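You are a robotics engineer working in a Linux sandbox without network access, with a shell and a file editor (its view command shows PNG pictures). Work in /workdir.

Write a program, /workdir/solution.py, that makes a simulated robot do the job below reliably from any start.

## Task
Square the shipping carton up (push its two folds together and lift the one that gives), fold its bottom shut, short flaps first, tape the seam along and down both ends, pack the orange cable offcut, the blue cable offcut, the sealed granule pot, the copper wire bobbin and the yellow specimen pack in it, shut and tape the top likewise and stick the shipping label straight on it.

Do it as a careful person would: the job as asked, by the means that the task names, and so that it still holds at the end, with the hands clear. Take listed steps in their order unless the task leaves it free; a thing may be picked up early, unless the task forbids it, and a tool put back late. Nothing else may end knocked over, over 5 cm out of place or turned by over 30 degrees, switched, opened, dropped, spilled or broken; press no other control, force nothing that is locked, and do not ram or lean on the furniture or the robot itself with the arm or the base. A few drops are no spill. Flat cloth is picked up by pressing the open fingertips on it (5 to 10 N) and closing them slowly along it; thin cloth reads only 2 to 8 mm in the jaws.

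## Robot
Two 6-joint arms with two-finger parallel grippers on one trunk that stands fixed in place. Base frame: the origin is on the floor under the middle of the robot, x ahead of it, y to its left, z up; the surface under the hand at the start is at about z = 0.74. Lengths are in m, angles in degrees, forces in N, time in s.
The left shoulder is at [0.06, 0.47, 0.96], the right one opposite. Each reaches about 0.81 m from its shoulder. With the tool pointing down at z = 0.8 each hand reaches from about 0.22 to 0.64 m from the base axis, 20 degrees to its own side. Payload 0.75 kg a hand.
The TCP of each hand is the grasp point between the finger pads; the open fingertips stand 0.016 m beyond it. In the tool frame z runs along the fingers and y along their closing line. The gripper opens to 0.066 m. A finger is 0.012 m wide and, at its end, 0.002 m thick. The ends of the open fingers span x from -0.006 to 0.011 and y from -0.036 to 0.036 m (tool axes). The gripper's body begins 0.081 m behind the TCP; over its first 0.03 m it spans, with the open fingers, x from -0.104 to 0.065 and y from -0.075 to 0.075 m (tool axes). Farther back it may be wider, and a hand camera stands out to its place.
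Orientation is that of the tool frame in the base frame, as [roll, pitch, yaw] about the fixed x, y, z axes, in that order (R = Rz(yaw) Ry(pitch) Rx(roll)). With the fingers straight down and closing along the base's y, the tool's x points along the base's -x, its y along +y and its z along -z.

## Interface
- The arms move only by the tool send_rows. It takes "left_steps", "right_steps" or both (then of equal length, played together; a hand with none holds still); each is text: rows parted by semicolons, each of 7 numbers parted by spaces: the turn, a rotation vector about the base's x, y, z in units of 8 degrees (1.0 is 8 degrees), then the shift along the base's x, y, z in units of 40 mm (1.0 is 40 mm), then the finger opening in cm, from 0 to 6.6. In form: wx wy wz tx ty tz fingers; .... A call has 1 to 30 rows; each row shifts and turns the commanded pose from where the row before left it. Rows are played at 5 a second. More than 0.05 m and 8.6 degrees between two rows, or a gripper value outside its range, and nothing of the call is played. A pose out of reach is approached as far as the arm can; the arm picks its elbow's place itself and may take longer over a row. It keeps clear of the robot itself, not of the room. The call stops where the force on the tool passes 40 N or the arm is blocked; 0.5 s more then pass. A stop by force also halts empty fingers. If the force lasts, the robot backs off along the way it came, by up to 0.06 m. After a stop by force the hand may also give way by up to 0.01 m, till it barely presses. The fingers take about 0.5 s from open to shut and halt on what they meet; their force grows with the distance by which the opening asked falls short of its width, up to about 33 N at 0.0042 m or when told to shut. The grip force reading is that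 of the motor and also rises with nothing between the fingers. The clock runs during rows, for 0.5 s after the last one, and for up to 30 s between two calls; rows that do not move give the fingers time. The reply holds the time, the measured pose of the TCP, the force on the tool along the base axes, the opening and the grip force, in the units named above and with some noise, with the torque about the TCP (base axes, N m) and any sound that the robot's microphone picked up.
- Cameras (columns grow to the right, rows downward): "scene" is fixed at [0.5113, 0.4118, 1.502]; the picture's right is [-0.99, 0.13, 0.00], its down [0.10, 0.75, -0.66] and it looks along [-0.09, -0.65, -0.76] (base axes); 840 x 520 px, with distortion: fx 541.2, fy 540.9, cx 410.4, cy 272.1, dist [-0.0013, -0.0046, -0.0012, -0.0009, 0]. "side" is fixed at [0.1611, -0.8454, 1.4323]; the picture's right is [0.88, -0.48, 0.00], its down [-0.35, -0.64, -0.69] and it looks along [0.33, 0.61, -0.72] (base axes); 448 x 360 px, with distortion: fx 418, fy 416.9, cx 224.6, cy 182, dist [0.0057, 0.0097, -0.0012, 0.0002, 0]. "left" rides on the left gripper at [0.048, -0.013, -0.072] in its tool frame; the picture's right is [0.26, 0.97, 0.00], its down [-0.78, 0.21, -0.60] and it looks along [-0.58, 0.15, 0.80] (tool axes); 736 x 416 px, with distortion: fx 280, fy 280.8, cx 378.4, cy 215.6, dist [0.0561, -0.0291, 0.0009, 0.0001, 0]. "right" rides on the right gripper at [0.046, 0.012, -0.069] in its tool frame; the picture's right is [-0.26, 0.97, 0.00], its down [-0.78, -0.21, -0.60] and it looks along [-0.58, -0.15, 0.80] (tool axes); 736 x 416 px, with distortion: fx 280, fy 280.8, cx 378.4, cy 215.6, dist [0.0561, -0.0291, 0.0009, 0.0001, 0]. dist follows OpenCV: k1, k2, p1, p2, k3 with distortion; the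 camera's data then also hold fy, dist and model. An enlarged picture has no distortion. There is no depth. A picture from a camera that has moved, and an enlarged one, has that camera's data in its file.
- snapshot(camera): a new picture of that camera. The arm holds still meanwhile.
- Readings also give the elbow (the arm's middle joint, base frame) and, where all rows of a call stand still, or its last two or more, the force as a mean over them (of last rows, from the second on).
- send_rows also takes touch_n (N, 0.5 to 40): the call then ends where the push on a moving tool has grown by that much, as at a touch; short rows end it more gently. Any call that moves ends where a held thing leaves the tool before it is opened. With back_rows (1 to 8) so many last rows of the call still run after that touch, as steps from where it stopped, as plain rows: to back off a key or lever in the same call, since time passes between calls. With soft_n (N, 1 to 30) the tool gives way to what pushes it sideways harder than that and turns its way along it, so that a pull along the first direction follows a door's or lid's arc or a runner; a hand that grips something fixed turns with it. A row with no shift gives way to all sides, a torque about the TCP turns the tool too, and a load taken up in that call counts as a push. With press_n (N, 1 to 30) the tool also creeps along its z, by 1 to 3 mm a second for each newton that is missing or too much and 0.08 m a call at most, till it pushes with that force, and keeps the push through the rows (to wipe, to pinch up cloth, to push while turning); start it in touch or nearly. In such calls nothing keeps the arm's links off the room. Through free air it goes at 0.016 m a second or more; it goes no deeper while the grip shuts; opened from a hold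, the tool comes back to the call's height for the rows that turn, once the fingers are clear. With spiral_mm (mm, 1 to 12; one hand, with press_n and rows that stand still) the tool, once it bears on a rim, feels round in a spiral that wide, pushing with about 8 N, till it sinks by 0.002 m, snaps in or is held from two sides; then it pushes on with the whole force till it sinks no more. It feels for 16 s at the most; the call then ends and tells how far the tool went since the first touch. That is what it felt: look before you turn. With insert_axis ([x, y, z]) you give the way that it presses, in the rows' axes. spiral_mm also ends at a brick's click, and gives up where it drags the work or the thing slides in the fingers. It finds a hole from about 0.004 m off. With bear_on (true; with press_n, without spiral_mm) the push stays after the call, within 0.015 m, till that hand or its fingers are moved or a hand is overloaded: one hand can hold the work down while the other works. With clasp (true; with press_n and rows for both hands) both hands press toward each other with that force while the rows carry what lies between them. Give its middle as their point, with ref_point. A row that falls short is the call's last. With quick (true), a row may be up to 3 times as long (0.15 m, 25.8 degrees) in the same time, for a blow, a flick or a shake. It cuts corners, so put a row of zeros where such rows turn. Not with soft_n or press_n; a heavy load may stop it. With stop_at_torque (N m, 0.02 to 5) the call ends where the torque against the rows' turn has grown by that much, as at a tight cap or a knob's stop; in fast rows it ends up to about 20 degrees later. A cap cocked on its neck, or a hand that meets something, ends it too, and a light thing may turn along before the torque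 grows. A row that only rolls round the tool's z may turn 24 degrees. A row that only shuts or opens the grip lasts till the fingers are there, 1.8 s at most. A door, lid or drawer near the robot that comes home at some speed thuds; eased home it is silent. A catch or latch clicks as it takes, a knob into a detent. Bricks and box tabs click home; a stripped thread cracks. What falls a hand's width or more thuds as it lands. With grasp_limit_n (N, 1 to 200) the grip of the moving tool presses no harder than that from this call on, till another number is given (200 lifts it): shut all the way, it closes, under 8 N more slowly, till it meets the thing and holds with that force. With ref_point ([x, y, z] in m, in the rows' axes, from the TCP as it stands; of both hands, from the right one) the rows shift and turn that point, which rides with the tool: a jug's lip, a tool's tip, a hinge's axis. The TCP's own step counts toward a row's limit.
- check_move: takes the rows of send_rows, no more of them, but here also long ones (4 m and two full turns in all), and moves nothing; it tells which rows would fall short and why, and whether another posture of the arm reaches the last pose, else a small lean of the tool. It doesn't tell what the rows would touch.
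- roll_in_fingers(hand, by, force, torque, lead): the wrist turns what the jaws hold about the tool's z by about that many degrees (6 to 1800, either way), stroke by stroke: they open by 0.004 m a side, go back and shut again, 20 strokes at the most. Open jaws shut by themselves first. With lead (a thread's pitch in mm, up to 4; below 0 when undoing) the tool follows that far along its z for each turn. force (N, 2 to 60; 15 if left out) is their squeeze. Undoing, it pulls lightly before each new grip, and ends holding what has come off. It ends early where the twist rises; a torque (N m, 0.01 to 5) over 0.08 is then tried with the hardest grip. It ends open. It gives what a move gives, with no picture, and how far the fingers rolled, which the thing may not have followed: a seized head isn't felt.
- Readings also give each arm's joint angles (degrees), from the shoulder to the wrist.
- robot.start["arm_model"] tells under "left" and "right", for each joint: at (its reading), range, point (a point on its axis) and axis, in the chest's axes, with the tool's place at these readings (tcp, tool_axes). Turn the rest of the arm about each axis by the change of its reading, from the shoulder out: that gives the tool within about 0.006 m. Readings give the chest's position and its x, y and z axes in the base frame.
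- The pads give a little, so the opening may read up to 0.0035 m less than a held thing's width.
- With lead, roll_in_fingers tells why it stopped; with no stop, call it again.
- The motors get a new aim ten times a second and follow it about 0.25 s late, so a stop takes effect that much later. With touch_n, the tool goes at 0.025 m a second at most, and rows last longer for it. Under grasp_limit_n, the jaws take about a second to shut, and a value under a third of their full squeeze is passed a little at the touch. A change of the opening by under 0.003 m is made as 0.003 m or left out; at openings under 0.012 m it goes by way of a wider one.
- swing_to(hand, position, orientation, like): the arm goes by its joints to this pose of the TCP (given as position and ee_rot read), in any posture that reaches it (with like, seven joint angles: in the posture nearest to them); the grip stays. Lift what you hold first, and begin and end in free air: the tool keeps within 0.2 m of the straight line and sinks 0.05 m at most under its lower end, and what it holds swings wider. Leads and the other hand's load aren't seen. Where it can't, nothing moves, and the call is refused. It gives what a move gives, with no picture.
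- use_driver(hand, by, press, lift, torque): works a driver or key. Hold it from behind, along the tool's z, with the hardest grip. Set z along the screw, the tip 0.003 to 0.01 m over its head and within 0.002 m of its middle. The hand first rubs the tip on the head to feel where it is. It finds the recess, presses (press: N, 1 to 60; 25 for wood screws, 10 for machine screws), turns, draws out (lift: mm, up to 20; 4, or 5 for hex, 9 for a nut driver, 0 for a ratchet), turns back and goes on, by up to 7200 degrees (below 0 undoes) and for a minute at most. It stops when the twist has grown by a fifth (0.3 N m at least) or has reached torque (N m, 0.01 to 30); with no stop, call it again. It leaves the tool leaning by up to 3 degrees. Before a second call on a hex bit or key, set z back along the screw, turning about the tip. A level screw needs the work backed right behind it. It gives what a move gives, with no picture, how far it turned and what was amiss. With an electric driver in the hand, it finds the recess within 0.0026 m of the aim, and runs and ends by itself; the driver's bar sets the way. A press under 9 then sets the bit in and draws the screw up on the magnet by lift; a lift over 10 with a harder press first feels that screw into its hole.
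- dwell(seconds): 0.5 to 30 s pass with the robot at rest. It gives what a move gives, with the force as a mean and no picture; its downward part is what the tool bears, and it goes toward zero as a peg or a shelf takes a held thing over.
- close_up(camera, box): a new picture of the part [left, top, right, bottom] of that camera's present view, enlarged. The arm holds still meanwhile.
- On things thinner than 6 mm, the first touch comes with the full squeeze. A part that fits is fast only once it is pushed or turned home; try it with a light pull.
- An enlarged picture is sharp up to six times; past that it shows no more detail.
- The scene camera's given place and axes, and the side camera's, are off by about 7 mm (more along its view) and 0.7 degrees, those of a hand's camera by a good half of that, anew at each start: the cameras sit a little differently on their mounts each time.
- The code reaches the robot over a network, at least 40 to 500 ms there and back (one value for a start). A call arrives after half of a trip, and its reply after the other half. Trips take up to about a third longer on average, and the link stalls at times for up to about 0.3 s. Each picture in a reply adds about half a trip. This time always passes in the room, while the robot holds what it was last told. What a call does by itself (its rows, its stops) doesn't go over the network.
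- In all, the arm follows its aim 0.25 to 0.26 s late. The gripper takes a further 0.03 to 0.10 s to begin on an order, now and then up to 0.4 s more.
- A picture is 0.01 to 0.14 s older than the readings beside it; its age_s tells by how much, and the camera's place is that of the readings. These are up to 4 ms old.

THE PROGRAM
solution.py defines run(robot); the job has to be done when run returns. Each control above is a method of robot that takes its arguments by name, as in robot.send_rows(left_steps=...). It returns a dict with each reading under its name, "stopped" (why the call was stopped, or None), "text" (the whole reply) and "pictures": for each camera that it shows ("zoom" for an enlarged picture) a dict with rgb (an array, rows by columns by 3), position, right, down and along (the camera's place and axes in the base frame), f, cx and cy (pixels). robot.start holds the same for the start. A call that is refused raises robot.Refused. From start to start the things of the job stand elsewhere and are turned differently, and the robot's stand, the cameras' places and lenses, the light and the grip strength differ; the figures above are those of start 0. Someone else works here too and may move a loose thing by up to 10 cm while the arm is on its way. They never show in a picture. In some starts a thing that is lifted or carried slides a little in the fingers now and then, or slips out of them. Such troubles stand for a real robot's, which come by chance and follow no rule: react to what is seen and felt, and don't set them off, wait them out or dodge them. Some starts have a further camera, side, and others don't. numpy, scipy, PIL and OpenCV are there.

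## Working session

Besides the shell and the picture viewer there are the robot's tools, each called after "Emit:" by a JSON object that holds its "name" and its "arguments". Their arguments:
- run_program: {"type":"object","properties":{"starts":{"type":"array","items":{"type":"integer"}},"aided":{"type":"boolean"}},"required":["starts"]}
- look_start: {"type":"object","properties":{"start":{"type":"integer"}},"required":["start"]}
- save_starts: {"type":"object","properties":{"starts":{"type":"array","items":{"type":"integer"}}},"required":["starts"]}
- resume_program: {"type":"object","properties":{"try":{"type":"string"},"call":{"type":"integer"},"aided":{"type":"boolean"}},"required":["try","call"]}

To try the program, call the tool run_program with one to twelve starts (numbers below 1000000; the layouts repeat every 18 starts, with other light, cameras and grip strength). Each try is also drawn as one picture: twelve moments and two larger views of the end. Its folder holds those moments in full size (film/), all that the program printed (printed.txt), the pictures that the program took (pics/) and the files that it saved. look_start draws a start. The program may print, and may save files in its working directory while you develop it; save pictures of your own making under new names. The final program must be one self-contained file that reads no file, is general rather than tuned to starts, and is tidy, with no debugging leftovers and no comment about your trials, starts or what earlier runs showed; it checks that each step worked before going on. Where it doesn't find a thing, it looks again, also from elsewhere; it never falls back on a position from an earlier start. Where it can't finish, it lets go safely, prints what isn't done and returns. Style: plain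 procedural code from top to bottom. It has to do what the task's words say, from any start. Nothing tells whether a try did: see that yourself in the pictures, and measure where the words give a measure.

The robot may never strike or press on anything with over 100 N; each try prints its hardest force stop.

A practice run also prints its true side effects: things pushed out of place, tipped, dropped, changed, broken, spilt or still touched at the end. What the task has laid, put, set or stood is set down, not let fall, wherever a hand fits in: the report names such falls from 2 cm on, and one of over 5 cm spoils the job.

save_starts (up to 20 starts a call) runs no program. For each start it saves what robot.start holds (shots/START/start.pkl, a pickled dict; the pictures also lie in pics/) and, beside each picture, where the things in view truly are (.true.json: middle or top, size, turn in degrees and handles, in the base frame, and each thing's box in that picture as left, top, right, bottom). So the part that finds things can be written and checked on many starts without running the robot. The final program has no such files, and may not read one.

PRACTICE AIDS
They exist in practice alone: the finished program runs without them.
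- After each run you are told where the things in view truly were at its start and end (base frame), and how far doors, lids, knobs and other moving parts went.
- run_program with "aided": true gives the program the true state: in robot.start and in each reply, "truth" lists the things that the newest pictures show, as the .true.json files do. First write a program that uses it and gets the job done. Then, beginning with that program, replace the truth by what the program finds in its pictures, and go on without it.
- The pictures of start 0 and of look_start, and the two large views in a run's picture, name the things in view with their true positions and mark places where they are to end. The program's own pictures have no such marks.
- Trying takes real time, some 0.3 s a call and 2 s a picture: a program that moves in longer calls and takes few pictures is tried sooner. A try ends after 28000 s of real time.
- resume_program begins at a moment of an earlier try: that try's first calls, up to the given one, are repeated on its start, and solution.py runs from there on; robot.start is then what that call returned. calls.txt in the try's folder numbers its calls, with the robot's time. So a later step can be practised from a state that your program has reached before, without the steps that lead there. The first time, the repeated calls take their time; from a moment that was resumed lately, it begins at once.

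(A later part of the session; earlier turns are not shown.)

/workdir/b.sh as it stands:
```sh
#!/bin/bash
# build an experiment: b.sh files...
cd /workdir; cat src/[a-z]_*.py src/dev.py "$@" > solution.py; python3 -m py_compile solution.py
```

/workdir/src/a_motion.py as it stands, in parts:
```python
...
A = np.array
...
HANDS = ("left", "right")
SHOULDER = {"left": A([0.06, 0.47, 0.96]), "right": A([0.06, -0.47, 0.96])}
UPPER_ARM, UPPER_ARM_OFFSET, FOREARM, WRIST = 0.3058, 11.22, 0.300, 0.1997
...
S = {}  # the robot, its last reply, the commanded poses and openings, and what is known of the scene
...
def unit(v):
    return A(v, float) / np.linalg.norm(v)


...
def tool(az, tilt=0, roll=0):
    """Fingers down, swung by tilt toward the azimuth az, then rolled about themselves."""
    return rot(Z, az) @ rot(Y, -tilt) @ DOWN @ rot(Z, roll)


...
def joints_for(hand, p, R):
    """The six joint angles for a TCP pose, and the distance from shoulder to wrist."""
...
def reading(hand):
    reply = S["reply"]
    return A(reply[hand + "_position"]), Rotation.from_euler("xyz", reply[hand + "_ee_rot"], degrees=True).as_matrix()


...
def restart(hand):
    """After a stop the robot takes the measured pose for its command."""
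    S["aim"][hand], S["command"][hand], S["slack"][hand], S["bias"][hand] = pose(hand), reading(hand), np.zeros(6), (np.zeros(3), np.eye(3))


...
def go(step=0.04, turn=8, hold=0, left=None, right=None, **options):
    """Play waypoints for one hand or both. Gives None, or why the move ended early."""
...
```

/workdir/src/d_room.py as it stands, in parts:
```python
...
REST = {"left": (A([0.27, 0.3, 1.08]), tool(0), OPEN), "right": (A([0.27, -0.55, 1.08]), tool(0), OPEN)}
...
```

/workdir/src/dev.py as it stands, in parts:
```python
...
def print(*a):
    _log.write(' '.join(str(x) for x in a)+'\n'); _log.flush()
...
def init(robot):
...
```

```bash
cd /workdir && cat src/j_tape.py src/k_pack.py src/l_label.py src/z_run.py
```

```text
# ---------------------------------------------------------------- the tape gun

GUN_GRIP, GUN_TILT = 0.052, 25  # where on its handle it is taken, and at what tilt
GUN_SWINGS = (40, 26, 54, 68)  # how far it may swing down in the fingers when it is lifted; the weaker the grip, the farther
FIRST_LEAN, LAST_LEAN = 61, -67  # of the gun on the two end walls


def gun_in_hand(x):
    """The gun's origin and axes in the tool frame, from how far it has swung and twisted, and slid along its three axes."""
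    G = rot(Z, 180) @ rot(Y, x[0]) @ DOWN @ rot(Z, x[1])
    return A([0.002, 0, -0.009]) - G @ (A([GUN_GRIP - 0.004, 0, 0]) + x[2:5]), G


def note_gun(x):
    S["gun"] = A(x, float)
    origin, G = gun_in_hand(S["gun"])
    S["load"]["right"] = origin + np.concatenate([filled(part, 0.025) for part in (HANDLE, ROLL, NOSE)]) @ G.T


def roller_at(p, forward, lean):
    """The waypoint that puts the gun's roller at p, its nose leaning that far from straight down toward the way it goes."""
    origin, G = gun_in_hand(S["gun"])
    nose, roll = forward * sin(lean) - Z * cos(lean), -forward * cos(lean) - Z * sin(lean)
    R = np.stack([nose, roll, np.cross(nose, roll)], 1) @ G.T
    return p - R @ (origin + G @ ROLLER), R


def gun_grip(place, tilt):
    return at_height(frame(*place)(X * GUN_GRIP), TABLE + 0.021), tool(place[2], tilt, 180)


def take_gun():
    for _ in range(4):
        was = S["at"][GUN]
        if not seek(GUN, [look_from("right", *vantage("right", S["clouds"][GUN], was[2], 70))]):
            search(GUN)
        p, R = gun_grip(S["at"][GUN], GUN_TILT)
        travel(right=(p - 0.05 * R[:, 2], R, 0.045))
        settle(right=(p - 0.05 * R[:, 2], R))
        if not touch("right", 0.05 * R[:, 2], 12):
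            grip("right", 0, hold=4)
            move("right", shifted("right", Z * 0.1, tool(S["at"][GUN][2], 35, 180)), step=0.006, turn=1)
            move("right", shifted("right", Z * 0.08), step=0.012, hold=2)
            if 0.015 < opening("right") < 0.027:
                del S["clouds"][GUN]
                return note_gun([GUN_SWINGS[0], 0, 0, 0, 0])
        let_go("right", 0.045)
    raise Failed("the tape gun could not be taken")


def put_gun_back():
    """Nose first, so that it swings level in the fingers as it comes down."""
    place = S.setdefault("gun home", S["at"][GUN])
    p, R = gun_grip(place, np.clip(S["gun"][0] - 3, 20, 33))
    travel(right=(p + Z * 0.1, R))
    move("right", (p + Z * 0.002,), step=0.006, hold=2)
    let_go("right", 0.045)
    note(GUN, place)


def see_gun():
    """Hold the gun over the seam and measure, looking along the seam, how it hangs in the fingers."""
    centre, az, e, _ = carton_axes()
    travel(right=roller_at(at_height(centre, carton_top() + 0.1) + e * 0.03, -e, 0))

    def shape(x):
        (p, R), (origin, G) = pose("right"), gun_in_hand(x)
        return [("tape", [p + (origin + part @ G.T) @ R.T for part in (ROLL, BAND)])]

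    whole = pose("right")[0] + S["load"]["right"] @ pose("right")[1].T
    for turn, slope in ((0, 15), (15, 30), (-15, 25)):
        view = look_from("left", *vantage("left", whole, az + turn, slope))
        fits = [fit([view], shape, (swing, 0, 0, 0, 0), (8, 0.7, 0.006, 0.002, 0.004), (30, 20, 12, 8, 5, 3)) for swing in GUN_SWINGS]
        x, _, agree = max(fits, key=lambda tried: tried[2][0, 0])
        if agree[0, 0] > max(14, 0.25 * agree[0, 1]):
            return note_gun(x)
    raise Failed("the tape gun was not seen in the hand")


def tape_seam():
    """Run the tape up the far end, along the seam and down the near end, while the left hand holds the flaps and the carton."""
    centre, az, e, n = carton_axes()
    top, wall = at_height(centre, carton_top()), HALF_LENGTH + ROLLER_RADIUS

    def roller(along, up, lean, press=0):
        """A waypoint for the roller; press is in newtons, downward."""
        p = top + e * along + Z * up
        return roller_at(p - press * give("right", p) * (1.3 * Z + 0.3 * n), -e, lean)

    def roll(*points, step=0.004):
        move("right", *(roller(*point) for point in points), step=step, turn=3, hold=1)
        where(points[-1])

    def holding(along, press):
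        return top + e * along - Z * (0.002 + press * give("left", top + e * along))

    def hold_down(R, gap):
        travel(left=tip_at(top + Z * 0.075, R, gap))
        move("left", tip_at(holding(0, 15), R), step=0.006, hold=1); show('hold','left')

    def stick_to_wall(side, up, lean):
        """Push the roller on an end wall until the tape is heard to unroll, and a little more; gives where it is then aimed."""
        S["heard"] = ""
        for depth in np.arange(0.008, 0.025, 0.004):
            roll((side * (wall - depth), up, lean), step=0.003)
            if "rip" in S["heard"]:
                break
        return side * (wall - depth - 0.005)

    travel(right=roller(wall + 0.02, -0.04, FIRST_LEAN))
    settle(right=roller(wall + 0.02, -0.04, FIRST_LEAN))
    hold_down(tool(az, 48), OPEN)
    at = stick_to_wall(1, -0.04, FIRST_LEAN)
    roll((at, -0.046, FIRST_LEAN), (at, 0.02, FIRST_LEAN), step=0.003)
    move("left", tip_at(holding(-0.07, 11), tool(az, 48)), step=0.008)
    roll((wall, 0.04, 50), (0.104, 0.035, 0), step=0.008)
    settle(right=roller(0.104, 0.035, 0))
    roll((0.104, ROLLER_RADIUS, 0, 14))
    roll((0.04, ROLLER_RADIUS, 0, 14))
    move("left", shifted("left", Z * 0.07), shifted("left", Z * 0.1 + n * 0.16))
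    roll((-0.04, ROLLER_RADIUS, 0, 14), (-0.118, ROLLER_RADIUS, -5, 14))
    roll((-0.125, 0.03, -10), (-wall - 0.014, 0.015, LAST_LEAN), step=0.008)
    hold_down(tool(-90, 48), 0)
    roll((-wall - 0.014, -0.018, LAST_LEAN))
    at = stick_to_wall(-1, -0.018, LAST_LEAN)
    roll((at, -0.055, LAST_LEAN), step=0.003)
    roll((-wall - 0.03, -0.045, -50), (-wall - 0.04, 0.08, -25), step=0.008)
    move("left", shifted("left", Z * 0.07), shifted("left", Z * 0.1 + n * 0.16))
    note_carton(np.r_[S["box"][:4], 90, 90, 90, 90])


def is_taped():
    """Look from both ends whether tape, which is of a stronger colour than the card beside it, lies along the seam and down the walls."""
    centre, az, e, n = carton_axes()
    top, shares = at_height(centre, carton_top() - 0.004), []
    for hand, out in (("left", -e), ("right", e)):
        lines = np.linspace(top, top + out * 0.112, 12), top + out * HALF_LENGTH - np.outer(np.linspace(0.014, 0.034, 5), Z)
        view = look_from(hand, *vantage(hand, np.concatenate(lines), azimuth(-out), 35))
        for line in lines:
            pixels = project(view, line + np.multiply.outer((0, 0.05, -0.05), n)[:, None])
            middle, *beside = sample(np.float32(view["strength"]), pixels)
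            shares.append(np.mean((middle > np.median(beside) + 0.15) | ~in_sight(view, pixels)[0])); print('   tape',f3(middle,100),'|',f3([np.median(beside)],100),'unseen',(~in_sight(view, pixels)[0]).sum())
    return min(shares) > 0.9


def tape_up():
    for _ in range(3):
        slide_to(work_place(), 0.04)
        take_gun()
        see_gun()
        tape_seam()
        put_gun_back()
        see_carton(loose=20)
        if is_taped():
            return
    raise Failed("the tape does not lie all along the seam and down both ends")


# ---------------------------------------------------------------- packing

FLOOR = TABLE + 0.006
# where each item goes: along the carton, across it and above its floor, and the hand's tilt and lean;
# the two tall ones stand on each other in the middle, clear of the short flaps
PACKING = {ORANGE: (-0.024, 0.047, 0, 0, 23), BLUE: (-0.024, -0.047, 0, 0, -23), POT: (0.002, 0, -0.003, 0, 0),
           BOBBIN: (0.002, 0, 0.037, 0, 0), PACK: (-0.071, 0, 0, -13, 0)}


def way_in(name, aside):
    """Waypoints over the carton, just above its flaps, between them, and with the held item in its place; the hand enters in the middle."""
    centre, az, e, n = carton_axes()
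    along, across, up, tilt, lean = PACKING[name]
    entering, placing = tool(az, 1.5 * tilt), rot(e, lean) @ tool(az, tilt)
    p = holding_at(name, centre + e * along + n * aside, entering, FLOOR)
    end = holding_at(name, centre + e * along + n * across, placing, FLOOR + up)
    return (p + Z * 0.21, entering), (p + Z * (0.135 + up / 2), entering), (p + Z * (0.055 + up / 3), entering), (end + Z * 0.014, placing)


def put_in(name):
    """Lower the item that the right hand holds into the carton and let go; true if it got there."""
    for aside in (0, -0.006, 0.006, -0.012, 0.012):
        travel(right=way_in(name, aside)[0])
        see_carton(["left"], 5)
        over, above, between, low = way_in(name, aside)
        if not has("right", name):
            break
        move("right", over, above, step=0.015)
        settle(right=above)
        for point in (between, low):
            move("right", point, step=0.008, turn=3); show('in','right')
            if pose("right")[0][2] > point[0][2] + 0.009:
                break
        else:
            touch("right", -Z * 0.015, 12); show('down','right')
            there = has("right", name)
            let_go("right", item_gap(name), Z * 0.045)
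            move("right", above, over, step=0.02)
            return there
        move("right", between, over, step=0.02)
    if has("right", name):
        raise Failed("the %s would not go into the carton" % name)
    let_go("right", OPEN, Z * 0.02)
    return False


def pack(name):
    """The left hand passes an item to the right one, which reaches into the carton."""
    tilts = [PACKING[name][3]]
    for _ in range(8):
        R = next(holds("right", name, S["at"][name], obstacles(name), tilts), None)
        if R is None:
            travel(right=REST["right"])
            hand_over(name, "left", "right", tilts)
            continue
        travel(left=REST["left"])
        if take("right", name, R):
            if put_in(name):
                return S["packed"].append(name)
            search(name)
    raise Failed("the %s could not be packed" % name)


# ---------------------------------------------------------------- the label

PINCH, LABEL_TILT = A([-0.045, 0.016, 0]), 82  # where on its free end it is pinched, from the side
BESIDE_SEAM = 0.041


def pinching(place, z, way, gap):
    """The waypoint at which the left hand pinches a label at this place and height; way is the hand's turn against it, and its roll."""
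    return tip_at(frame(*place, z)(PINCH), tool(place[2] + way[0], LABEL_TILT, way[1]), gap)


def label_place():
    centre, az, e, n = carton_axes()
    return np.r_[(centre - 0.02 * e + BESIDE_SEAM * n)[:2], az]


def held_label(x, way):
    """The three parts of the pinched label in the tool frame, from how far it has slid and turned there, and how far it droops."""
    p, R, _ = pinching(np.zeros(3), 0, way, 0)
    level = R.T @ tool(way[0], 90, way[1])
    corner, parts = frame(*x[:3], 0)(-X * LABEL[0] / 2 - PINCH), []
    for droop in (0, x[3], x[3] + x[4]):
        piece = block((0, LABEL[0] / 3), (-LABEL[1] / 2, LABEL[1] / 2), (0,)) @ (rot(Z, x[2]) @ rot(Y, droop)).T + corner
        corner = piece[2:].mean(0)
        parts.append(piece @ R @ level + TIP * Z)
    return parts


def take_label():
    """Pinch the label's free end, peel it off the feeder and hold it over the carton. Gives the way it is held and how it lies in the fingers."""
    for _ in range(4):
        travel(right=REST["right"])
        if not seek("label", [look_from("left", *vantage("left", S["clouds"]["label"], None, 60))]):
            search("label")
        place, goal, cloud = S["at"]["label"], label_place(), obstacles("label")
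        way = max(product((-55, -45, -63, -35), (90, -90)), key=lambda way: min(0.012, margin(
            [("left", pinching(at, z, way, 0.024)) for at, z in ((place, LABEL[2]), (goal, carton_top() + 0.03))], cloud)))
        p, R, gap = pinching(place, LABEL[2] + 0.002, way, 0.024)
        if travel(left=(p - 0.04 * R[:, 2], R, gap)):
            continue
        settle(left=(p - 0.04 * R[:, 2], R))
        move("left", (p,), step=0.008, hold=1)
        grip("left", 0, hold=4)
        move("left", *((p + Z * up - heading(place[2]) * back,) for up, back in ((0.012, 0.003), (0.027, 0.011), (0.047, 0.03), (0.1, 0.05))), step=0.006)
        hanging = A([0, 0, 0, 30, 15])
        S["load"]["left"] = np.concatenate(held_label(hanging, way))
        travel(left=pinching(goal, carton_top() + 0.075, way, 0))
        p, R = pose("left")
        for turn, slope in ((0, 70), (-40, 60), (30, 55)):
            view = look_from("right", *vantage("right", p + S["load"]["left"] @ R.T, goal[2] + 150 + turn, slope))
            x, _, agree = fit([view], lambda x: [("white", [p + part @ R.T for part in held_label(x, way)])], hanging, (0.006, 0.006, 8, 10, 10), (24, 16, 10, 6, 4, 3)); print('  held',way,f3(x[:2]),x[2:],agree)
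            if agree[0, 0] > max(20, 0.45 * agree[0, 1]):
                return way, x
        del S["load"]["left"]
        if not seek("label", [look_from("right", *vantage("right", S["clouds"]["label"], None, 60))]):
            return way, hanging
    raise Failed("the label could not be peeled off the feeder")


def stick_label():
    """Lay the label beside the seam, far end first, and press it down all over."""
    way, held = take_label()
    goal, top, e = label_place(), carton_top() - 0.004, heading(S["box"][2])
    hand_at = np.r_[(frame(*goal)(PINCH) - rot(Z, goal[2] - held[2]) @ (PINCH + np.r_[held[:2], 0]))[:2], goal[2] - held[2]]

    def lowered(along, up, gap=0):
        return pinching(hand_at + along * e, top + up, way, gap)

    def pressing(along, press, gap=0.052):
        p = at_height(goal, top) + along * e
        return tip_at(p + Z * (-press * give("right", p) if press else 0.014), tool(goal[2] + 180, 20), gap)

    def dab(*alongs, gap=0.052):
        move("right", *(pressing(along, press, gap) for along in alongs for press in (0, 9, 9, 9, 0)), step=0.007)

    settle(left=lowered(0.018, 0.075)[:2])
    move("left", lowered(0.016, 0.05), lowered(0.008, 0.033), lowered(0, 0.015), step=0.004, hold=1)
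    p, R, gap = pressing(0.044, 0)
    travel(right=(p + Z * 0.04, R, gap))
    dab(0.044, 0.028)
    move("right", pressing(0.006, 0), pressing(0.006, 9), step=0.007, hold=2)
    move("left", lowered(0, 0.02, 0.012), hold=3)
    move("left", shifted("left", -0.05 * S["aim"]["left"][1][:, 2]), step=0.005)
    let_go("left")
    dab(0.006, -0.012, -0.03, -0.046)
    dab(-0.046, -0.02, 0.01, 0.04, gap=0.02)
    move("right", shifted("right", Z * 0.08))


def check_label():
    see_carton(loose=1)
    goal, top = label_place(), carton_top() - 0.004
    sheet = block(*A(LABEL[:2])[:, None] * [-0.5, 0.5], (0,))
    for hand, az in (("right", 80), ("left", -75), ("right", 40)):
        view = look_from(hand, *vantage(hand, frame(*goal, top)(sheet), az, 65))
        place = refine([view], lambda x: [("white", [frame(*x, top)(sheet)])], goal); print('  label',place,goal)
        if place is not None and abs(place[2] - goal[2]) < 6:
            return
    raise Failed("the label does not lie straight on the carton")


# ---------------------------------------------------------------- the job

def square_up():
    for _ in range(3):
        goal = squaring_place()
        clear_table(max(0.03, goal[1] + FOLD + 0.14))
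        drag_flat(goal)
        if open_flat():
            return
    raise Failed("the carton would not open")


def turn_bottom_up():
    stand_bottom_up()
    carry_to(work_place())


def pack_all():
    for name in ITEMS:
        pack(name)


def shut_top():
    carry_to(work_place())
    shut_flaps()


def label_carton():
    stick_label()
    check_label()


def clear_hands():
    """Put down what a hand still holds, and take both hands away."""
    if "right" in S["load"] and GUN not in S["clouds"]:
        put_gun_back()
    for hand, name in product(HANDS, on_table()):
        if hand in S["load"] and name not in S["clouds"]:
            spot = next(free_spots(name, S["at"][name][:2], (-0.45, S["side"] - 0.03))(), S["at"][name])
            set_down(hand, name, spot, S["aim"][hand][1])
    for hand in HANDS:
        travel(**{hand: REST[hand]})


def run(robot):
    begin(robot)
    steps = [("find the things", survey), ("square the carton up", square_up), ("turn it bottom up", turn_bottom_up),
             ("fold its bottom shut", shut_flaps), ("tape its bottom", tape_up), ("stand it upright", stand_upright),
             ("pack the five things", pack_all), ("fold its top shut", shut_top), ("tape its top", tape_up), ("label it", label_carton)]
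    for done, (_, step) in enumerate(steps):
        try:
            step()
        except (Failed, robot.Refused) as trouble:
            print("Stopped, since %s. Not done: %s." % (trouble, ", ".join(what for what, _ in steps[done:])))
            break
    else:
        print("The carton is packed, taped and labelled.")
    try:
        clear_hands()
    except robot.Refused as trouble:
        print("The hands could not be taken away: %s" % trouble)
```

```bash
cd /workdir && cat src/dev.py; cat dev/ed.py dev/marks.sh dev/lg.sh dev/gun2.py dev/e43.py
```

```text
# ================================================================ DEV ONLY
import glob, pickle, copy, time, traceback
np.set_printoptions(precision=4, suppress=True, linewidth=200)
_log=open('log.txt','w'); _hist={}
def print(*a):
    _log.write(' '.join(str(x) for x in a)+'\n'); _log.flush()
def _key(): r=S['reply']; return (r['time_s'],tuple(r['left_position']),tuple(r['right_position']))
class _R:
    def __init__(s,r): s._r=r; s.start=r.start; s.Refused=r.Refused
    def __getattr__(s,n):
        f=getattr(s._r,n)
        def g(**k):
            r=f(**k); m=re.search(r'heard: .*',r.get('text',''))
            if m: print("    ~",m.group(0)[7:90].strip())
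            return r
        return g
def init(robot):
    begin(_R(robot))
    if robot.start['time_s']>0:
        best=(9,None,None); k=_key()
        for f in sorted(glob.glob('/workdir/runs/*/state2.pkl')):
            for kk,v in pickle.load(open(f,'rb')).items():
                d=abs(kk[0]-k[0])*0.001+np.abs(A(kk[1])-k[1]).max()+np.abs(A(kk[2])-k[2]).max()
                if d<=best[0]: best=(d,f,v)
        S.update(best[2])
        S.setdefault('packed',[])
        print('resumed',best[1][14:-11],'%.4f'%best[0],S.get('stage'))
def mark(tag=''):
    S['reply']=S['robot'].dwell(seconds=0.5); S['stage']=tag
    _hist[_key()]=copy.deepcopy({k:v for k,v in S.items() if k not in('robot','reply')}); pickle.dump(_hist,open('state2.pkl','wb')); print('MARK',tag,'t=',S['reply']['time_s'])
def f3(v,k=1000): return ' '.join('%d'%round(x*k) for x in v)
def show(tag,hs=HANDS,q=False):
    r=S['reply']
    print(' ',tag,*[f"{h[0]}({f3(fingertips(h))}) e({f3(pose(h)[0]-S['aim'][h][0])}) F({f3(r[h+'_contact_force'],1)})"+(f" q({f3(np.delete(r[h+'_joint angles'],2),1)})" if q else '') for h in ([hs] if isinstance(hs,str) else hs)])
_go=go
def go(**kw):
    why=_go(**kw)
    if why and 'changed by as much' not in why: print('  STOP',why.replace('the force on the tool','F').replace(' hand out of reach, approached as far as the arm can','').replace(' (1 is at the shoulder)','')[:90])
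    return why
def truth(name):
    for t in S['reply'].get('truth',[]):
        if t['name']==name: return t
def snap(cam='scene'):
    S['reply']={**S['reply'],**S['robot'].snapshot(camera=cam)}; return S['reply']['pictures'][cam]
def carton(tag=''):
    o={}
    for t in S['reply'].get('truth',[]):
        n=t['name'].replace('shipping carton','').strip()
        if 'carton' in t['name'] and 'now' in t:
            k=''.join(w[0] for w in n.split()); v=t['now']
            if k=='bw': v=180-v
            if k[1]=='w': k='W'
            o[k[:2]]='%s=%.0f'%(k[:2],v)
        elif t['name']=='shipping carton': o['A']="C(%s) yaw%d"%(f3(t['centre']),t['yaw'])
        elif n=='inside top' and t['centre'][2]>0.84: o['B']='M(%s)'%f3(t['centre'])
    print('   T',tag,' '.join(o[k] for k in sorted(o,key=lambda k:k[::-1]) if not o[k].endswith(('=0','=-0','=1','=-1'))))
def wall():
    for t in S['reply'].get('truth',[]):
        if t['name'].endswith(('left wall','right wall')): return t['now']
        if t['name'].endswith('back wall'): return 180-t['now']
def cframe():
    if truth('shipping carton') is None: snap('scene')
    if truth('shipping carton') is None: snap('side')
    t=truth('shipping carton'); c=A(t['centre']); c[2]=TABLE; a=t['yaw']; return c,a,heading(a),heading(a+90)
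def zoomat(cam,P,half):
    if cam in HANDS or 'cam'+cam not in S: S['cam'+cam]={k:A(v) for k,v in snap(cam).items() if k!='rgb'}
    p=S['cam'+cam]; d=A(P)-p['position']; z=d@p['along']; c=A([p['f']*(d@p['right'])/z+p['cx'],p['f']*(d@p['down'])/z+p['cy']]); r=half*p['f']/np.linalg.norm(d)
    S['reply']={**S['reply'],**S['robot'].close_up(camera=cam,box=[int(b) for b in(max(0,c[0]-r*1.6),max(0,c[1]-r),c[0]+r*1.6,c[1]+r)])}
def chk(h,w,tag=''):
    q,D=joints_for(h,w[0],w[1]); print('  ik',tag,h[0],'D=%.3f'%D,f3(q,1),'' if reaches(h,w[0],w[1]) else 'NO')

_looks=[]; _look=look; S_TRUTH={}
def look(camera):
    r=S['robot'].snapshot(camera=camera); v=view_of(camera,r['pictures'][camera])
    for t in r.get('truth',[]): S_TRUTH[t['name']]=t
    S['reply']={**S['reply'],'truth':r.get('truth',[])}
    _looks.append(dict(camera=camera,at=np.round(v['given'][0],4),reply={k:x for k,x in S['reply'].items() if k not in('pictures','text')},tag=S.get('tag',''),error=dict(S['error']),grey=dict(S['grey']),extra=copy.deepcopy({k:S[k] for k in('box','gun','flat') if k in S})))
    pickle.dump(_looks,open('looks.pkl','wb')); return v

def wrapf(name,after=None):
    f=globals()[name]
    def g(*a,**k):
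        S['tag']=name if name!='survey' else 'survey'; t=time.process_time(); r=f(*a,**k)
        if after: after(a,r)
        return r
    globals()[name]=g
def _box(a,r): print('  BOX',S['stance'],f3(S['box'][:2]),f3(S['box'][2:],1),'agree %.2f'%S['agreement']); carton()
def _flat(a,r):
    t=S_TRUTH.get('shipping carton'); print('  FLAT',f3(S['at']['flat'][:2]),'%.1f'%S['at']['flat'][2],'true',f3((A(t['centre'])+0.085*heading(t['yaw']))[:2]) if t else '',t and t['yaw'])
def _surv(a,r): print('  edge %.3f'%S['edge'],'leaflet',S['at'].get('leaflet'))
wrapf('see_carton',_box); wrapf('see_flat',_flat); wrapf('survey',_surv); wrapf('search',lambda a,r:print('  searched',a[0]))
wrapf('take',lambda a,r:print('  [%d] take'%S['reply']['time_s'],a[0],a[1][:10],r,'tilt %d'%np.degrees(np.arccos(min(1,-a[2][2,2]))),'gap %.1f'%(opening(a[0])*1e3)))
wrapf('set_down',lambda a,r:print('  set',a[0],f3(a[2][:2]),'%d'%a[2][2],r)); wrapf('move_item')
wrapf('touch',lambda a,r:r and print('    touched',a[0],f3(fingertips(a[0])),'F',f3(S['reply'][a[0]+'_contact_force'],1)))
def stages(robot,steps):
    init(robot); names=[n for n,_ in steps]; first=names.index(S['stage'])+1 if S.get('stage') in names else 0
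    for n,f in steps[first:]:
        try: f()
        except Failed as e: print('FAILED',n,e); snap('scene'); return
        except Exception: print('CRASH',traceback.format_exc()[-700:]); return
        mark(n)
def sub(f,a,b):
    f='/workdir/src/'+f if '/' not in f else f
    s=open(f).read(); assert s.count(a)==1,(f,s.count(a),a); open(f,'w').write(s.replace(a,b))
def between(f,a,b,new):
    f='/workdir/src/'+f if '/' not in f else f
    s=open(f).read(); i=s.index(a); j=s.index(b,i) if b else len(s); open(f,'w').write(s[:i]+new+s[j:])
#!/bin/bash
# marks.sh run-dir...: call numbers of the marks
for d in "$@"; do python3 - "$d" <<'P'
import sys,re,glob
d=sorted(glob.glob('/workdir/runs/'+sys.argv[1]+'*'))[0]
calls=[l for l in open(d+'/calls.txt') if 'dwell' in l]
o=[]
for l in open(d+'/log.txt'):
    if l.startswith('MARK'):
        t=float(l.split()[-1]); c=min(calls,key=lambda c:min(abs(float(x)-t) for x in re.findall(r'[\d.]+',c)[1:2])); o.append(l.split()[1]+'='+re.findall(r'\d+',c)[0])
print(d.split('/')[-1],*o)
P
done
#!/bin/bash
for d in "$@"; do fs=/workdir/runs/$d/log.txt; [ -f $fs ] || fs=$(ls /workdir/runs/$d*/log.txt); for f in $fs; do echo "== $(basename $(dirname $f))"; sed -n "/${FROM:-.}/,/${TO:-ZZZZ}/p" $f | tr '\n' '^' | sed 's/\^   T/ T/g; s/\^    ~/ ~/g; s/  */ /g' | tr '^' '\n' | sed 's/a ripping sound[^,;~]*/rip/g' | cut -c1-${W:-220}; done; done
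def true_gun():
    for cam in('side','left','scene','right'):
        if truth('red tape gun') is None: snap(cam)
    t=truth('red tape gun'); p,R=pose('right'); R=R@rot(Z,180)
    h=R.T@(A(t['handles'][0])-p); d=R.T@(A(t['centre'])-A(t['handles'][0]))
    a=np.degrees(np.arctan2(d[2],-d[0])); s=np.degrees(np.arcsin(d[1]/np.linalg.norm(d)))-10.3
    o,G=gun_in_hand(A([a,s,0,0,0])); return np.r_[a,s,G.T@(o-rot(Z,180)@h)]
WHERE=True
def where(cmd):
    c,a,e,n=carton_axes(); Q=rot(Z,a); p,R=pose('right'); h,G=gun_in_hand(S['gun']); top=at_height(c,carton_top())
    txt='  cmd %d %d %d | est %s F %s'%(cmd[0]*1e3,cmd[1]*1e3,cmd[2],f3((p+R@(h+G@ROLLER)-top)@Q),f3(A(S['reply']['right_contact_force'])@Q,1))
    if WHERE and 'truth' in S['robot'].start:
        x=true_gun(); h,G=gun_in_hand(x); t=truth('shipping carton')
        if t is None: snap('scene'); t=truth('shipping carton')
        a=t['yaw']; Q=rot(Z,a); tc=A(t['centre']); tc=tc+Q[:,1]*0.0865*np.sign((c-tc)@Q[:,1]); u=R@G[:,0]
        txt+=' | true %s phi %d a %d tw %d box %s %d'%(f3((p+R@(h+G@ROLLER)-at_height(tc,top[2]))@Q),np.degrees(np.arctan2(-u@heading(a),-u[2])),x[0],x[1],f3(tc[:2]),a)
    print(txt)
def mark2(t): pass
def tape_pics():
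    c,a,e,n=carton_axes(); top=at_height(c,carton_top()); S['tag']='tape'
    look_from('left',*vantage('left',around(top-e*0.1,0.06)+Z*(top[2]-TABLE-0.04),a,35)); look_from('right',*vantage('right',around(top+e*0.1,0.06)+Z*(top[2]-TABLE-0.04),a+180,35))
DBG=False
def dbg(way,lag,sq):
    if DBG: snap('scene'); t=truth('shipping carton inside top'); print('   c',f3(way[0][:3]),f3(way[0][3:],1),'lag %d sq %d'%(lag*1e3,sq*1e3),t and (f3(t['centre']),t['yaw'],t.get('tilt')))
def inside():
    c,a,e,n=carton_axes(); S['tag']='inside'; look_from('right',*vantage('right',around(c,0.09),-90 if abs(a+90)<20 else a,82))
    print('   IN',*['%s(%s)'%(k.split()[-1][:3],f3(A(t['centre']-c-Z*TABLE)@rot(Z,a))) for k in ITEMS for t in [truth(k)] if t and np.linalg.norm((t['centre']-c)[:2])<0.14]); carton()
def run(robot):
    init(robot); S['error']=pickle.load(open('/workdir/runs/076_start25/state2.pkl','rb')).popitem()[1]['error']
    for h in HANDS: restart(h)
    print(S['reply']['left_joint angles']); bend_elbow('left'); print(S['reply']['text'][:200],S['reply']['left_joint angles']); print(travel(**REST),S['reply']['left_joint angles'],pose('left')[0])
```

```bash
cd /workdir && ls runs | tail -20; cat runs/085*/log.txt; tail -8 runs/085*/calls.txt | cut -c1-400; python3 - <<'P'
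import pickle
s=pickle.load(open('shots/0/start.pkl','rb'))
import pprint
for j in s['arm_model']['left']['joints'] if isinstance(s['arm_model']['left'],dict) and 'joints' in s['arm_model']['left'] else [s['arm_model']['left']]: print(j)
P
nproc; free -g
```

```text
071_start25
072_start25
073_start25
074_start25
075_start25
076_start25
077_start25
078_start25
079_start25
080_start0
080_start1
080_start13
080_start2
080_start5
080_start8
081_start1
082_start1
083_start1
084_start25
085_start25
resumed 080_start5 0.2728 longs2
[56.5, 61.1, 0.0, 3.0, 5.6, 110.8, -16.5]
time_s: 1470.4
left_position: [0.3543, -0.0055, 0.9853]
left_ee_rot: [-175.2, 1.0, 104.5]
left_contact_force: [12.9, -19.0, 5.3]
left_moment: [-0.23, -0.13, 0.05]
left_finger_gap: 0.066
left_grip_forc [56.5, 61.0, 0.0, 3.0, 5.4, 116.5, -16.7]
  STOP stopped in row 18 (left hand): the arm was blocked; the commanded pose is now the measured
stopped in row 18 (left hand): the arm was blocked; the commanded pose is now the measured one [39.8, 42.6, 0.0, 4.4, -9.7, 126.1, 28.4] [0.4531 0.1726 1.1473]
648 1455.9 s send_rows
649 1456.9 s send_rows
650 1458.1 s dwell
651 1464.3 s send_rows
652 1468.8 s send_rows
653 1470.4 s swing_to
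654 1471.4 s swing_to
655 1476.2 s send_rows
{'at': [62.52, 33.17, 0.0, 38.58, -0.01, 109.07, 62.41], 'range': [[-175.0, 175.0], [-104.0, 70.0], [0.0, 0.0], [2.0, 178.0], [-175.0, 175.0], [-105.0, 126.0], [-175.0, 175.0]], 'point': [[0.06, 0.47, -0.048], [0.06, 0.47, 0.0], [0.06, 0.47, 0.0], [0.1587, 0.2802, 0.2185], [0.2464, 0.1116, 0.2812], [0.2902, 0.0274, 0.3125], [0.2895, 0.0287, 0.2078]], 'axis': [[0.0, 0.0, -1.0], [0.8872, 0.4614, 0.0], [0.0, 0.0, 0.0], [0.8872, 0.4614, 0.0], [-0.4381, 0.8426, -0.3132], [0.8872, 0.4614, 0.0002], [0.0064, -0.0127, 0.9999]], 'slides': [False, False, False, False, False, False, False], 'tcp': [0.289, 0.0299, 0.1128], 'tool_axes': [[-1.0, 0.0012, 0.0057], [0.0013, 0.9999, 0.0127], [-0.0056, 0.0127, -0.9999]]}
2
               total        used        free      shared  buff/cache   available
Mem:               3           0           3           0           0           3
Swap:              0           0           0
```

```bash
cd /workdir && cat > dev/e44.py <<'E'
def run(robot):
    init(robot); S['error']=pickle.load(open('/workdir/runs/076_start25/state2.pkl','rb')).popitem()[1]['error']
    for h in HANDS: restart(h)
    print(S['reply']['left_joint angles'],S['reply']['left_position'])
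    p,R=A([0.3,0.2,1.08]),tool(-45)
    like=np.insert(joints_for('left',p,R)[0]*(-1,1,1,-1,1,-1),2,0); print(like)
    r=S['robot'].swing_to(hand='left',position=p.tolist(),orientation=Rotation.from_matrix(R).as_euler('xyz',degrees=True).tolist(),like=like.tolist())
    print(r['stopped'],r['text'])
    S['reply']=r; restart('left'); print(go(left=[REST['left']]),S['reply']['left_joint angles'])
E
./b.sh dev/e44.py
```

```text
(no output)
```

Emit:
{"name": "resume_program", "arguments": {"try": "076_start25", "call": 652, "aided": true}}

```text
start 25: the program ran to its end; ended at 1473 s after 2 calls; force stops 0; side effects: none; picture: runs/086_start25/film.png
truly, at the start (base frame, m): shipping carton middle [0.439, -0.29, 0.742], turned -89.0 degrees; orange cable offcut middle [0.369, 0.113, 0.754], turned -89.0 degrees; shipping carton inside top [0.395, -0.291, 0.828], turned -89.0 degrees; blue cable offcut middle [0.449, -0.012, 0.752], turned -10.0 degrees; sealed granule pot middle [0.495, 0.064, 0.76], turned 109.0 degrees; copper wire bobbin middle [0.409, -0.092, 0.758], turned 73.0 degrees; yellow specimen pack middle [0.644, 0.076, 0.754], turned 4.0 degrees; shipping label middle [0.599, -0.072, 0.815], turned -92.0 degrees; spindle tube middle [0.55, 0.7, 0.788], turned -90.0 degrees; drum stave middle [0.511, 0.783, 0.792], turned 180.0 degrees; shipping carton left bottom flap middle [0.349, -0.256, 0.749], turned to 0.0 degrees (shut 90.0, open 0.0); drum stave middle [0.553, 0.783, 0.792], turned 180.0 degrees; shipping carton front bottom flap middle [0.345, -0.291, 0.742], turned to 0.0 degrees (shut 90.0, open 0.0); shipping carton left wall middle [0.439, -0.255, 0.749], turned to 2.0 degrees (shut 90.0, open 0.0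); drum stave middle [0.595, 0.783, 0.792], turned 180.0 degrees; shipping carton left top flap middle [0.529, -0.254, 0.749], turned to 0.0 degrees (shut 90.0, open 0.0)
truly, at the end (base frame, m): shipping carton middle [0.453, -0.107, 0.792], turned -49.0 degrees; shipping label middle [0.417, -0.138, 0.845], turned -139.0 degrees; shipping carton right top flap middle [0.44, -0.226, 0.838], turned to 91.4 degrees (shut 90.0, open 0.0); shipping carton back top flap middle [0.358, -0.196, 0.843], turned to 89.9 degrees (shut 90.0, open 0.0); shipping carton right wall middle [0.469, -0.258, 0.792], turned to 88.6 degrees (shut 90.0, open 0.0); shipping carton back wall middle [0.325, -0.225, 0.792], turned to 91.4 degrees (shut 90.0, open 0.0); shipping carton front top flap middle [0.421, -0.136, 0.843], turned to 90.3 degrees (shut 90.0, open 0.0); shipping carton left top flap middle [0.338, -0.106, 0.839], turned to 90.1 degrees (shut 90.0, open 0.0); shipping carton left wall middle [0.309, -0.074, 0.792], turned to 88.6 degrees (shut 90.0, open 0.0)
truly, parts that move: shipping carton left bottom flap turns from 90 (shut) to 0 (open) degrees: 0 at the start, 0 to 0 on the way, 0 at the end; shipping carton front bottom flap turns from 90 (shut) to 0 (open) degrees: 0 at the start, 0 to 0 on the way, 0 at the end; shipping carton left wall turns from 90 (shut) to 0 (open) degrees: 2 at the start, 2 to 88.6 on the way, 88.6 at the end; shipping carton left top flap turns from 90 (shut) to 0 (open) degrees: 0 at the start, 0 to 90.1 on the way, 90.1 at the end; shipping carton front top flap turns from 90 (shut) to 0 (open) degrees: 90.3 at the start, 90.3 to 90.3 on the way, 90.3 at the end; shipping carton right top flap turns from 90 (shut) to 0 (open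) degrees: 91.4 at the start, 91.4 to 91.4 on the way, 91.4 at the end; shipping carton back top flap turns from 90 (shut) to 0 (open) degrees: 89.9 at the start, 89.9 to 89.9 on the way, 89.9 at the end; shipping carton right wall turns from 90 (shut) to 0 (open) degrees: 88.6 at the start, 88.6 to 88.6 on the way, 88.6 at the end
```

```bash
cd /workdir && cat runs/086*/log.txt | cut -c1-300
```

```text
resumed 080_start5 0.2728 longs2
[56.5, 61.1, 0.0, 3.0, 5.6, 110.8, -16.5] [0.364, -0.0226, 0.9856]
[48.3665  0.4645  0.     85.6676 -0.     93.8679  3.3665]
None time_s: 1470.8
left_position: [0.3957, 0.0845, 1.0802]
left_ee_rot: [-179.8, -0.4, 133.6]
left_contact_force: [13.4, -15.4, 7.0]
left_moment: [-0.24, -0.15, -0.03]
left_finger_gap: 0.066
left_grip_force: 0.0
left_joint angles: [48.9, 50.9, 0.0, 3.0, 0.3, 126.6, 2.6]
left_elbow: [0.2379, 0.2659, 1.1031]
right_position: [0.3755, -0.3569, 1.0635]
right_ee_rot: [-177.1, 21.0, -96.9]
right_contact_force: [6.0, 1.8, 1.1]
right_moment: [-0.05, -0.12, -0.01]
right_finger_gap: 0.0656
right_grip_force: 0.1
right_joint angles: [8.3, -11.1, 0.0, 104.2, 19.8, 79.0, -76.8]
right_elbow: [0.0611, -0.47, 1.2661]
chest position: [-0.0001, 0.0001, 0.96]
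chest axes: [[1.0, 0.0, 0.0], [0.0, 1.0, 0.0], [0.0, 0.0, 1.0]]
  STOP stopped in row 7 (left hand): the arm was blocked; the commanded pose is now the measured 
stopped in row 7 (left hand): the arm was blocked; the commanded pose is now the measured one [37.7, 38.1, 0.0, 5.3, -4.9, 125.7, 28.5]
```

```bash
cd /workdir && cat > dev/e44.py <<'E'
def run(robot):
    init(robot); S['error']=pickle.load(open('/workdir/runs/076_start25/state2.pkl','rb')).popitem()[1]['error']
    def rows(d,n):
        r=S['reply']=S['robot'].send_rows(left_steps=';'.join(['0 0 0 %f %f %f 6.6'%tuple(d/0.04)]*n)); print(r['stopped'],r['left_joint angles'],r['left_position'],r['left_contact_force'],r['text'][:100].replace('\n',' '))
    p,R=reading('left'); u=unit(p-WRIST*R[:,2]-SHOULDER['left'])
    rows(Z*0.02,3)
    for k in range(4): rows(u*0.004,3)
    for k in range(6): rows(-u*0.004,3)
E
./b.sh dev/e44.py
```

```text
(no output)
```

Emit:
{"name": "resume_program", "arguments": {"try": "076_start25", "call": 652, "aided": false}}

```text
start 25: the program ran to its end; ended at 1481 s after 11 calls; force stops 0; side effects: none; picture: runs/087_start25/film.png
truly, at the start (base frame, m): shipping carton middle [0.439, -0.29, 0.742], turned -89.0 degrees; orange cable offcut middle [0.369, 0.113, 0.754], turned -89.0 degrees; shipping carton inside top [0.395, -0.291, 0.828], turned -89.0 degrees; blue cable offcut middle [0.449, -0.012, 0.752], turned -10.0 degrees; sealed granule pot middle [0.495, 0.064, 0.76], turned 109.0 degrees; copper wire bobbin middle [0.409, -0.092, 0.758], turned 73.0 degrees; yellow specimen pack middle [0.644, 0.076, 0.754], turned 4.0 degrees; shipping label middle [0.599, -0.072, 0.815], turned -92.0 degrees; spindle tube middle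 [0.55, 0.7, 0.788], turned -90.0 degrees; drum stave middle [0.511, 0.783, 0.792], turned 180.0 degrees; shipping carton left bottom flap middle [0.349, -0.256, 0.749], turned to 0.0 degrees (shut 90.0, open 0.0); drum stave middle [0.553, 0.783, 0.792], turned 180.0 degrees; shipping carton front bottom flap middle [0.345, -0.291, 0.742], turned to 0.0 degrees (shut 90.0, open 0.0); shipping carton left wall middle [0.439, -0.255, 0.749], turned to 2.0 degrees (shut 90.0, open 0.0); drum stave middle [0.595, 0.783, 0.792], turned 180.0 degrees; shipping carton left top flap middle [0.529, -0.254, 0.749], turned to 0.0 degrees (shut 90.0, open 0.0)
truly, at the end (base frame, m): shipping carton middle [0.453, -0.107, 0.792], turned -49.0 degrees; shipping label middle [0.417, -0.138, 0.845], turned -139.0 degrees; shipping carton left top flap middle [0.338, -0.106, 0.839], turned to 90.1 degrees (shut 90.0, open 0.0); shipping carton front top flap middle [0.421, -0.136, 0.843], turned to 90.3 degrees (shut 90.0, open 0.0); shipping carton right top flap middle [0.44, -0.226, 0.838], turned to 91.4 degrees (shut 90.0, open 0.0); shipping carton back top flap middle [0.358, -0.196, 0.843], turned to 89.9 degrees (shut 90.0, open 0.0); shipping carton left wall middle [0.309, -0.074, 0.792], turned to 88.6 degrees (shut 90.0, open 0.0); shipping carton right wall middle [0.469, -0.258, 0.792], turned to 88.6 degrees (shut 90.0, open 0.0); shipping carton back wall middle [0.325, -0.225, 0.792], turned to 91.4 degrees (shut 90.0, open 0.0); label feeder middle [0.625, -0.074, 0.777], turned -92.0 degrees
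truly, parts that move: shipping carton left bottom flap turns from 90 (shut) to 0 (open) degrees: 0 at the start, 0 to 0 on the way, 0 at the end; shipping carton front bottom flap turns from 90 (shut) to 0 (open) degrees: 0 at the start, 0 to 0 on the way, 0 at the end; shipping carton left wall turns from 90 (shut) to 0 (open) degrees: 2 at the start, 2 to 88.6 on the way, 88.6 at the end; shipping carton left top flap turns from 90 (shut) to 0 (open) degrees: 0 at the start, 0 to 90.1 on the way, 90.1 at the end; shipping carton front top flap turns from 90 (shut) to 0 (open) degrees: 90.3 at the start, 90.3 to 90.3 on the way, 90.3 at the end; shipping carton right top flap turns from 90 (shut) to 0 (open) degrees: 91.4 at the start, 91.4 to 91.4 on the way, 91.4 at the end; shipping carton back top flap turns from 90 (shut) to 0 (open) degrees: 89.9 at the start, 89.9 to 89.9 on the way, 89.9 at the end; shipping carton right wall turns from 90 (shut) to 0 (open) degrees: 88.6 at the start, 88.6 to 88.6 on the way, 88.6 at the end
```

```bash
cd /workdir && cat runs/087*/log.txt | cut -c1-300
```

```text
resumed 080_start5 0.2728 longs2
None [56.8, 53.1, 0.0, 6.6, 4.9, 109.4, -17.5] [0.3601, -0.0176, 1.0484] [-2.7, 4.8, -7.5] time_s: 1470.2 left_position: [0.3601, -0.0176, 1.0484] left_ee_rot: [-179.2, 11.8, 103.8] left_cont
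None [56.8, 53.0, 0.0, 6.8, 4.9, 109.3, -17.5] [0.3601, -0.0175, 1.0481] [-2.9, 4.1, -7.0] time_s: 1471.1 left_position: [0.3601, -0.0175, 1.0481] left_ee_rot: [-179.2, 11.8, 103.8] left_cont
None [56.8, 53.0, 0.0, 6.8, 4.9, 109.3, -17.5] [0.36, -0.0175, 1.0483] [-2.6, 4.5, -7.3] time_s: 1472.0 left_position: [0.36, -0.0175, 1.0483] left_ee_rot: [-179.2, 11.8, 103.8] left_contac
None [56.8, 53.0, 0.0, 6.8, 4.9, 109.3, -17.5] [0.36, -0.0175, 1.0485] [-2.4, 3.5, -6.7] time_s: 1472.8 left_position: [0.36, -0.0175, 1.0485] left_ee_rot: [-179.2, 11.8, 103.8] left_contac
None [56.8, 51.9, 0.0, 9.3, 4.8, 107.9, -17.6] [0.3605, -0.0185, 1.0471] [-1.4, 0.9, -4.2] time_s: 1473.7 left_position: [0.3605, -0.0185, 1.0471] left_ee_rot: [-179.2, 11.8, 103.7] left_cont
None [56.8, 53.3, 0.0, 2.8, 4.8, 112.9, -17.7] [0.3553, -0.0094, 1.0631] [13.4, -20.4, 15.5] time_s: 1475.0 left_position: [0.3553, -0.0094, 1.0631] left_ee_rot: [-179.5, 11.7, 103.3] left_cont
None [56.8, 53.3, 0.0, 2.8, 4.8, 114.4, -17.7] [0.3528, -0.0053, 1.0617] [14.1, -21.2, 16.3] time_s: 1476.2 left_position: [0.3528, -0.0053, 1.0617] left_ee_rot: [-179.0, 10.3, 103.3] left_cont
None [56.8, 53.4, 0.0, 2.8, 4.8, 114.4, -17.7] [0.3528, -0.0053, 1.0614] [13.4, -21.3, 16.0] time_s: 1477.5 left_position: [0.3528, -0.0053, 1.0614] left_ee_rot: [-179.0, 10.3, 103.3] left_cont
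None [56.8, 53.4, 0.0, 2.8, 4.8, 114.4, -17.7] [0.3524, -0.0054, 1.0612] [12.7, -21.3, 16.2] time_s: 1478.7 left_position: [0.3524, -0.0054, 1.0612] left_ee_rot: [-179.0, 10.2, 103.3] left_cont
None [56.8, 53.4, 0.0, 2.8, 4.8, 114.4, -17.7] [0.3524, -0.0054, 1.061] [13.5, -19.6, 15.9] time_s: 1480.0 left_position: [0.3524, -0.0054, 1.061] left_ee_rot: [-179.0, 10.2, 103.3] left_conta
None [56.8, 53.4, 0.0, 2.8, 4.8, 114.5, -17.7] [0.3524, -0.0053, 1.0608] [13.3, -20.0, 16.5] time_s: 1481.3 left_position: [0.3524, -0.0053, 1.0608] left_ee_rot: [-179.0, 10.2, 103.3] left_cont
```

```bash
cd /workdir && sed -i 's/for k in range(4): rows(u\*0.004,3)/rows(u*0.012,4)\n    for k in range(3): rows(u*0.006,3)/; s/for k in range(6): rows(-u\*0.004,3)/for k in range(5): rows(-u*0.004,3)/' dev/e44.py && ./b.sh dev/e44.py
```

```text
(no output)
```

Emit:
{"name": "resume_program", "arguments": {"try": "076_start25", "call": 652, "aided": true}}

```text
start 25: the program ran to its end; ended at 1480 s after 10 calls; force stops 0; side effects: none; picture: runs/088_start25/film.png
truly, at the start (base frame, m): shipping carton middle [0.439, -0.29, 0.742], turned -89.0 degrees; orange cable offcut middle [0.369, 0.113, 0.754], turned -89.0 degrees; shipping carton inside top [0.395, -0.291, 0.828], turned -89.0 degrees; blue cable offcut middle [0.449, -0.012, 0.752], turned -10.0 degrees; sealed granule pot middle [0.495, 0.064, 0.76], turned 109.0 degrees; copper wire bobbin middle [0.409, -0.092, 0.758], turned 73.0 degrees; yellow specimen pack middle [0.644, 0.076, 0.754], turned 4.0 degrees; shipping label middle [0.599, -0.072, 0.815], turned -92.0 degrees; spindle tube middle [0.55, 0.7, 0.788], turned -90.0 degrees; drum stave middle [0.511, 0.783, 0.792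], turned 180.0 degrees; shipping carton left bottom flap middle [0.349, -0.256, 0.749], turned to 0.0 degrees (shut 90.0, open 0.0); drum stave middle [0.553, 0.783, 0.792], turned 180.0 degrees; shipping carton front bottom flap middle [0.345, -0.291, 0.742], turned to 0.0 degrees (shut 90.0, open 0.0); shipping carton left wall middle [0.439, -0.255, 0.749], turned to 2.0 degrees (shut 90.0, open 0.0); drum stave middle [0.595, 0.783, 0.792], turned 180.0 degrees; shipping carton left top flap middle [0.529, -0.254, 0.749], turned to 0.0 degrees (shut 90.0, open 0.0)
truly, at the end (base frame, m): shipping carton middle [0.453, -0.107, 0.792], turned -49.0 degrees; shipping label middle [0.417, -0.138, 0.845], turned -139.0 degrees; shipping carton left top flap middle [0.338, -0.106, 0.839], turned to 90.1 degrees (shut 90.0, open 0.0); shipping carton front top flap middle [0.421, -0.136, 0.843], turned to 90.3 degrees (shut 90.0, open 0.0); shipping carton right top flap middle [0.44, -0.226, 0.838], turned to 91.4 degrees (shut 90.0, open 0.0); shipping carton back top flap middle [0.358, -0.196, 0.843], turned to 89.9 degrees (shut 90.0, open 0.0); shipping carton left wall middle [0.309, -0.074, 0.792], turned to 88.6 degrees (shut 90.0, open 0.0); shipping carton right wall middle [0.469, -0.258, 0.792], turned to 88.6 degrees (shut 90.0, open 0.0); shipping carton back wall middle [0.325, -0.225, 0.792], turned to 91.4 degrees (shut 90.0, open 0.0); label feeder middle [0.625, -0.074, 0.777], turned -92.0 degrees
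truly, parts that move: shipping carton left bottom flap turns from 90 (shut) to 0 (open) degrees: 0 at the start, 0 to 0 on the way, 0 at the end; shipping carton front bottom flap turns from 90 (shut) to 0 (open) degrees: 0 at the start, 0 to 0 on the way, 0 at the end; shipping carton left wall turns from 90 (shut) to 0 (open) degrees: 2 at the start, 2 to 88.6 on the way, 88.6 at the end; shipping carton left top flap turns from 90 (shut) to 0 (open) degrees: 0 at the start, 0 to 90.1 on the way, 90.1 at the end; shipping carton front top flap turns from 90 (shut) to 0 (open) degrees: 90.3 at the start, 90.3 to 90.3 on the way, 90.3 at the end; shipping carton right top flap turns from 90 (shut) to 0 (open) degrees: 91.4 at the start, 91.4 to 91.4 on the way, 91.4 at the end; shipping carton back top flap turns from 90 (shut) to 0 (open) degrees: 89.9 at the start, 89.9 to 89.9 on the way, 89.9 at the end; shipping carton right wall turns from 90 (shut) to 0 (open) degrees: 88.6 at the start, 88.6 to 88.6 on the way, 88.6 at the end
```

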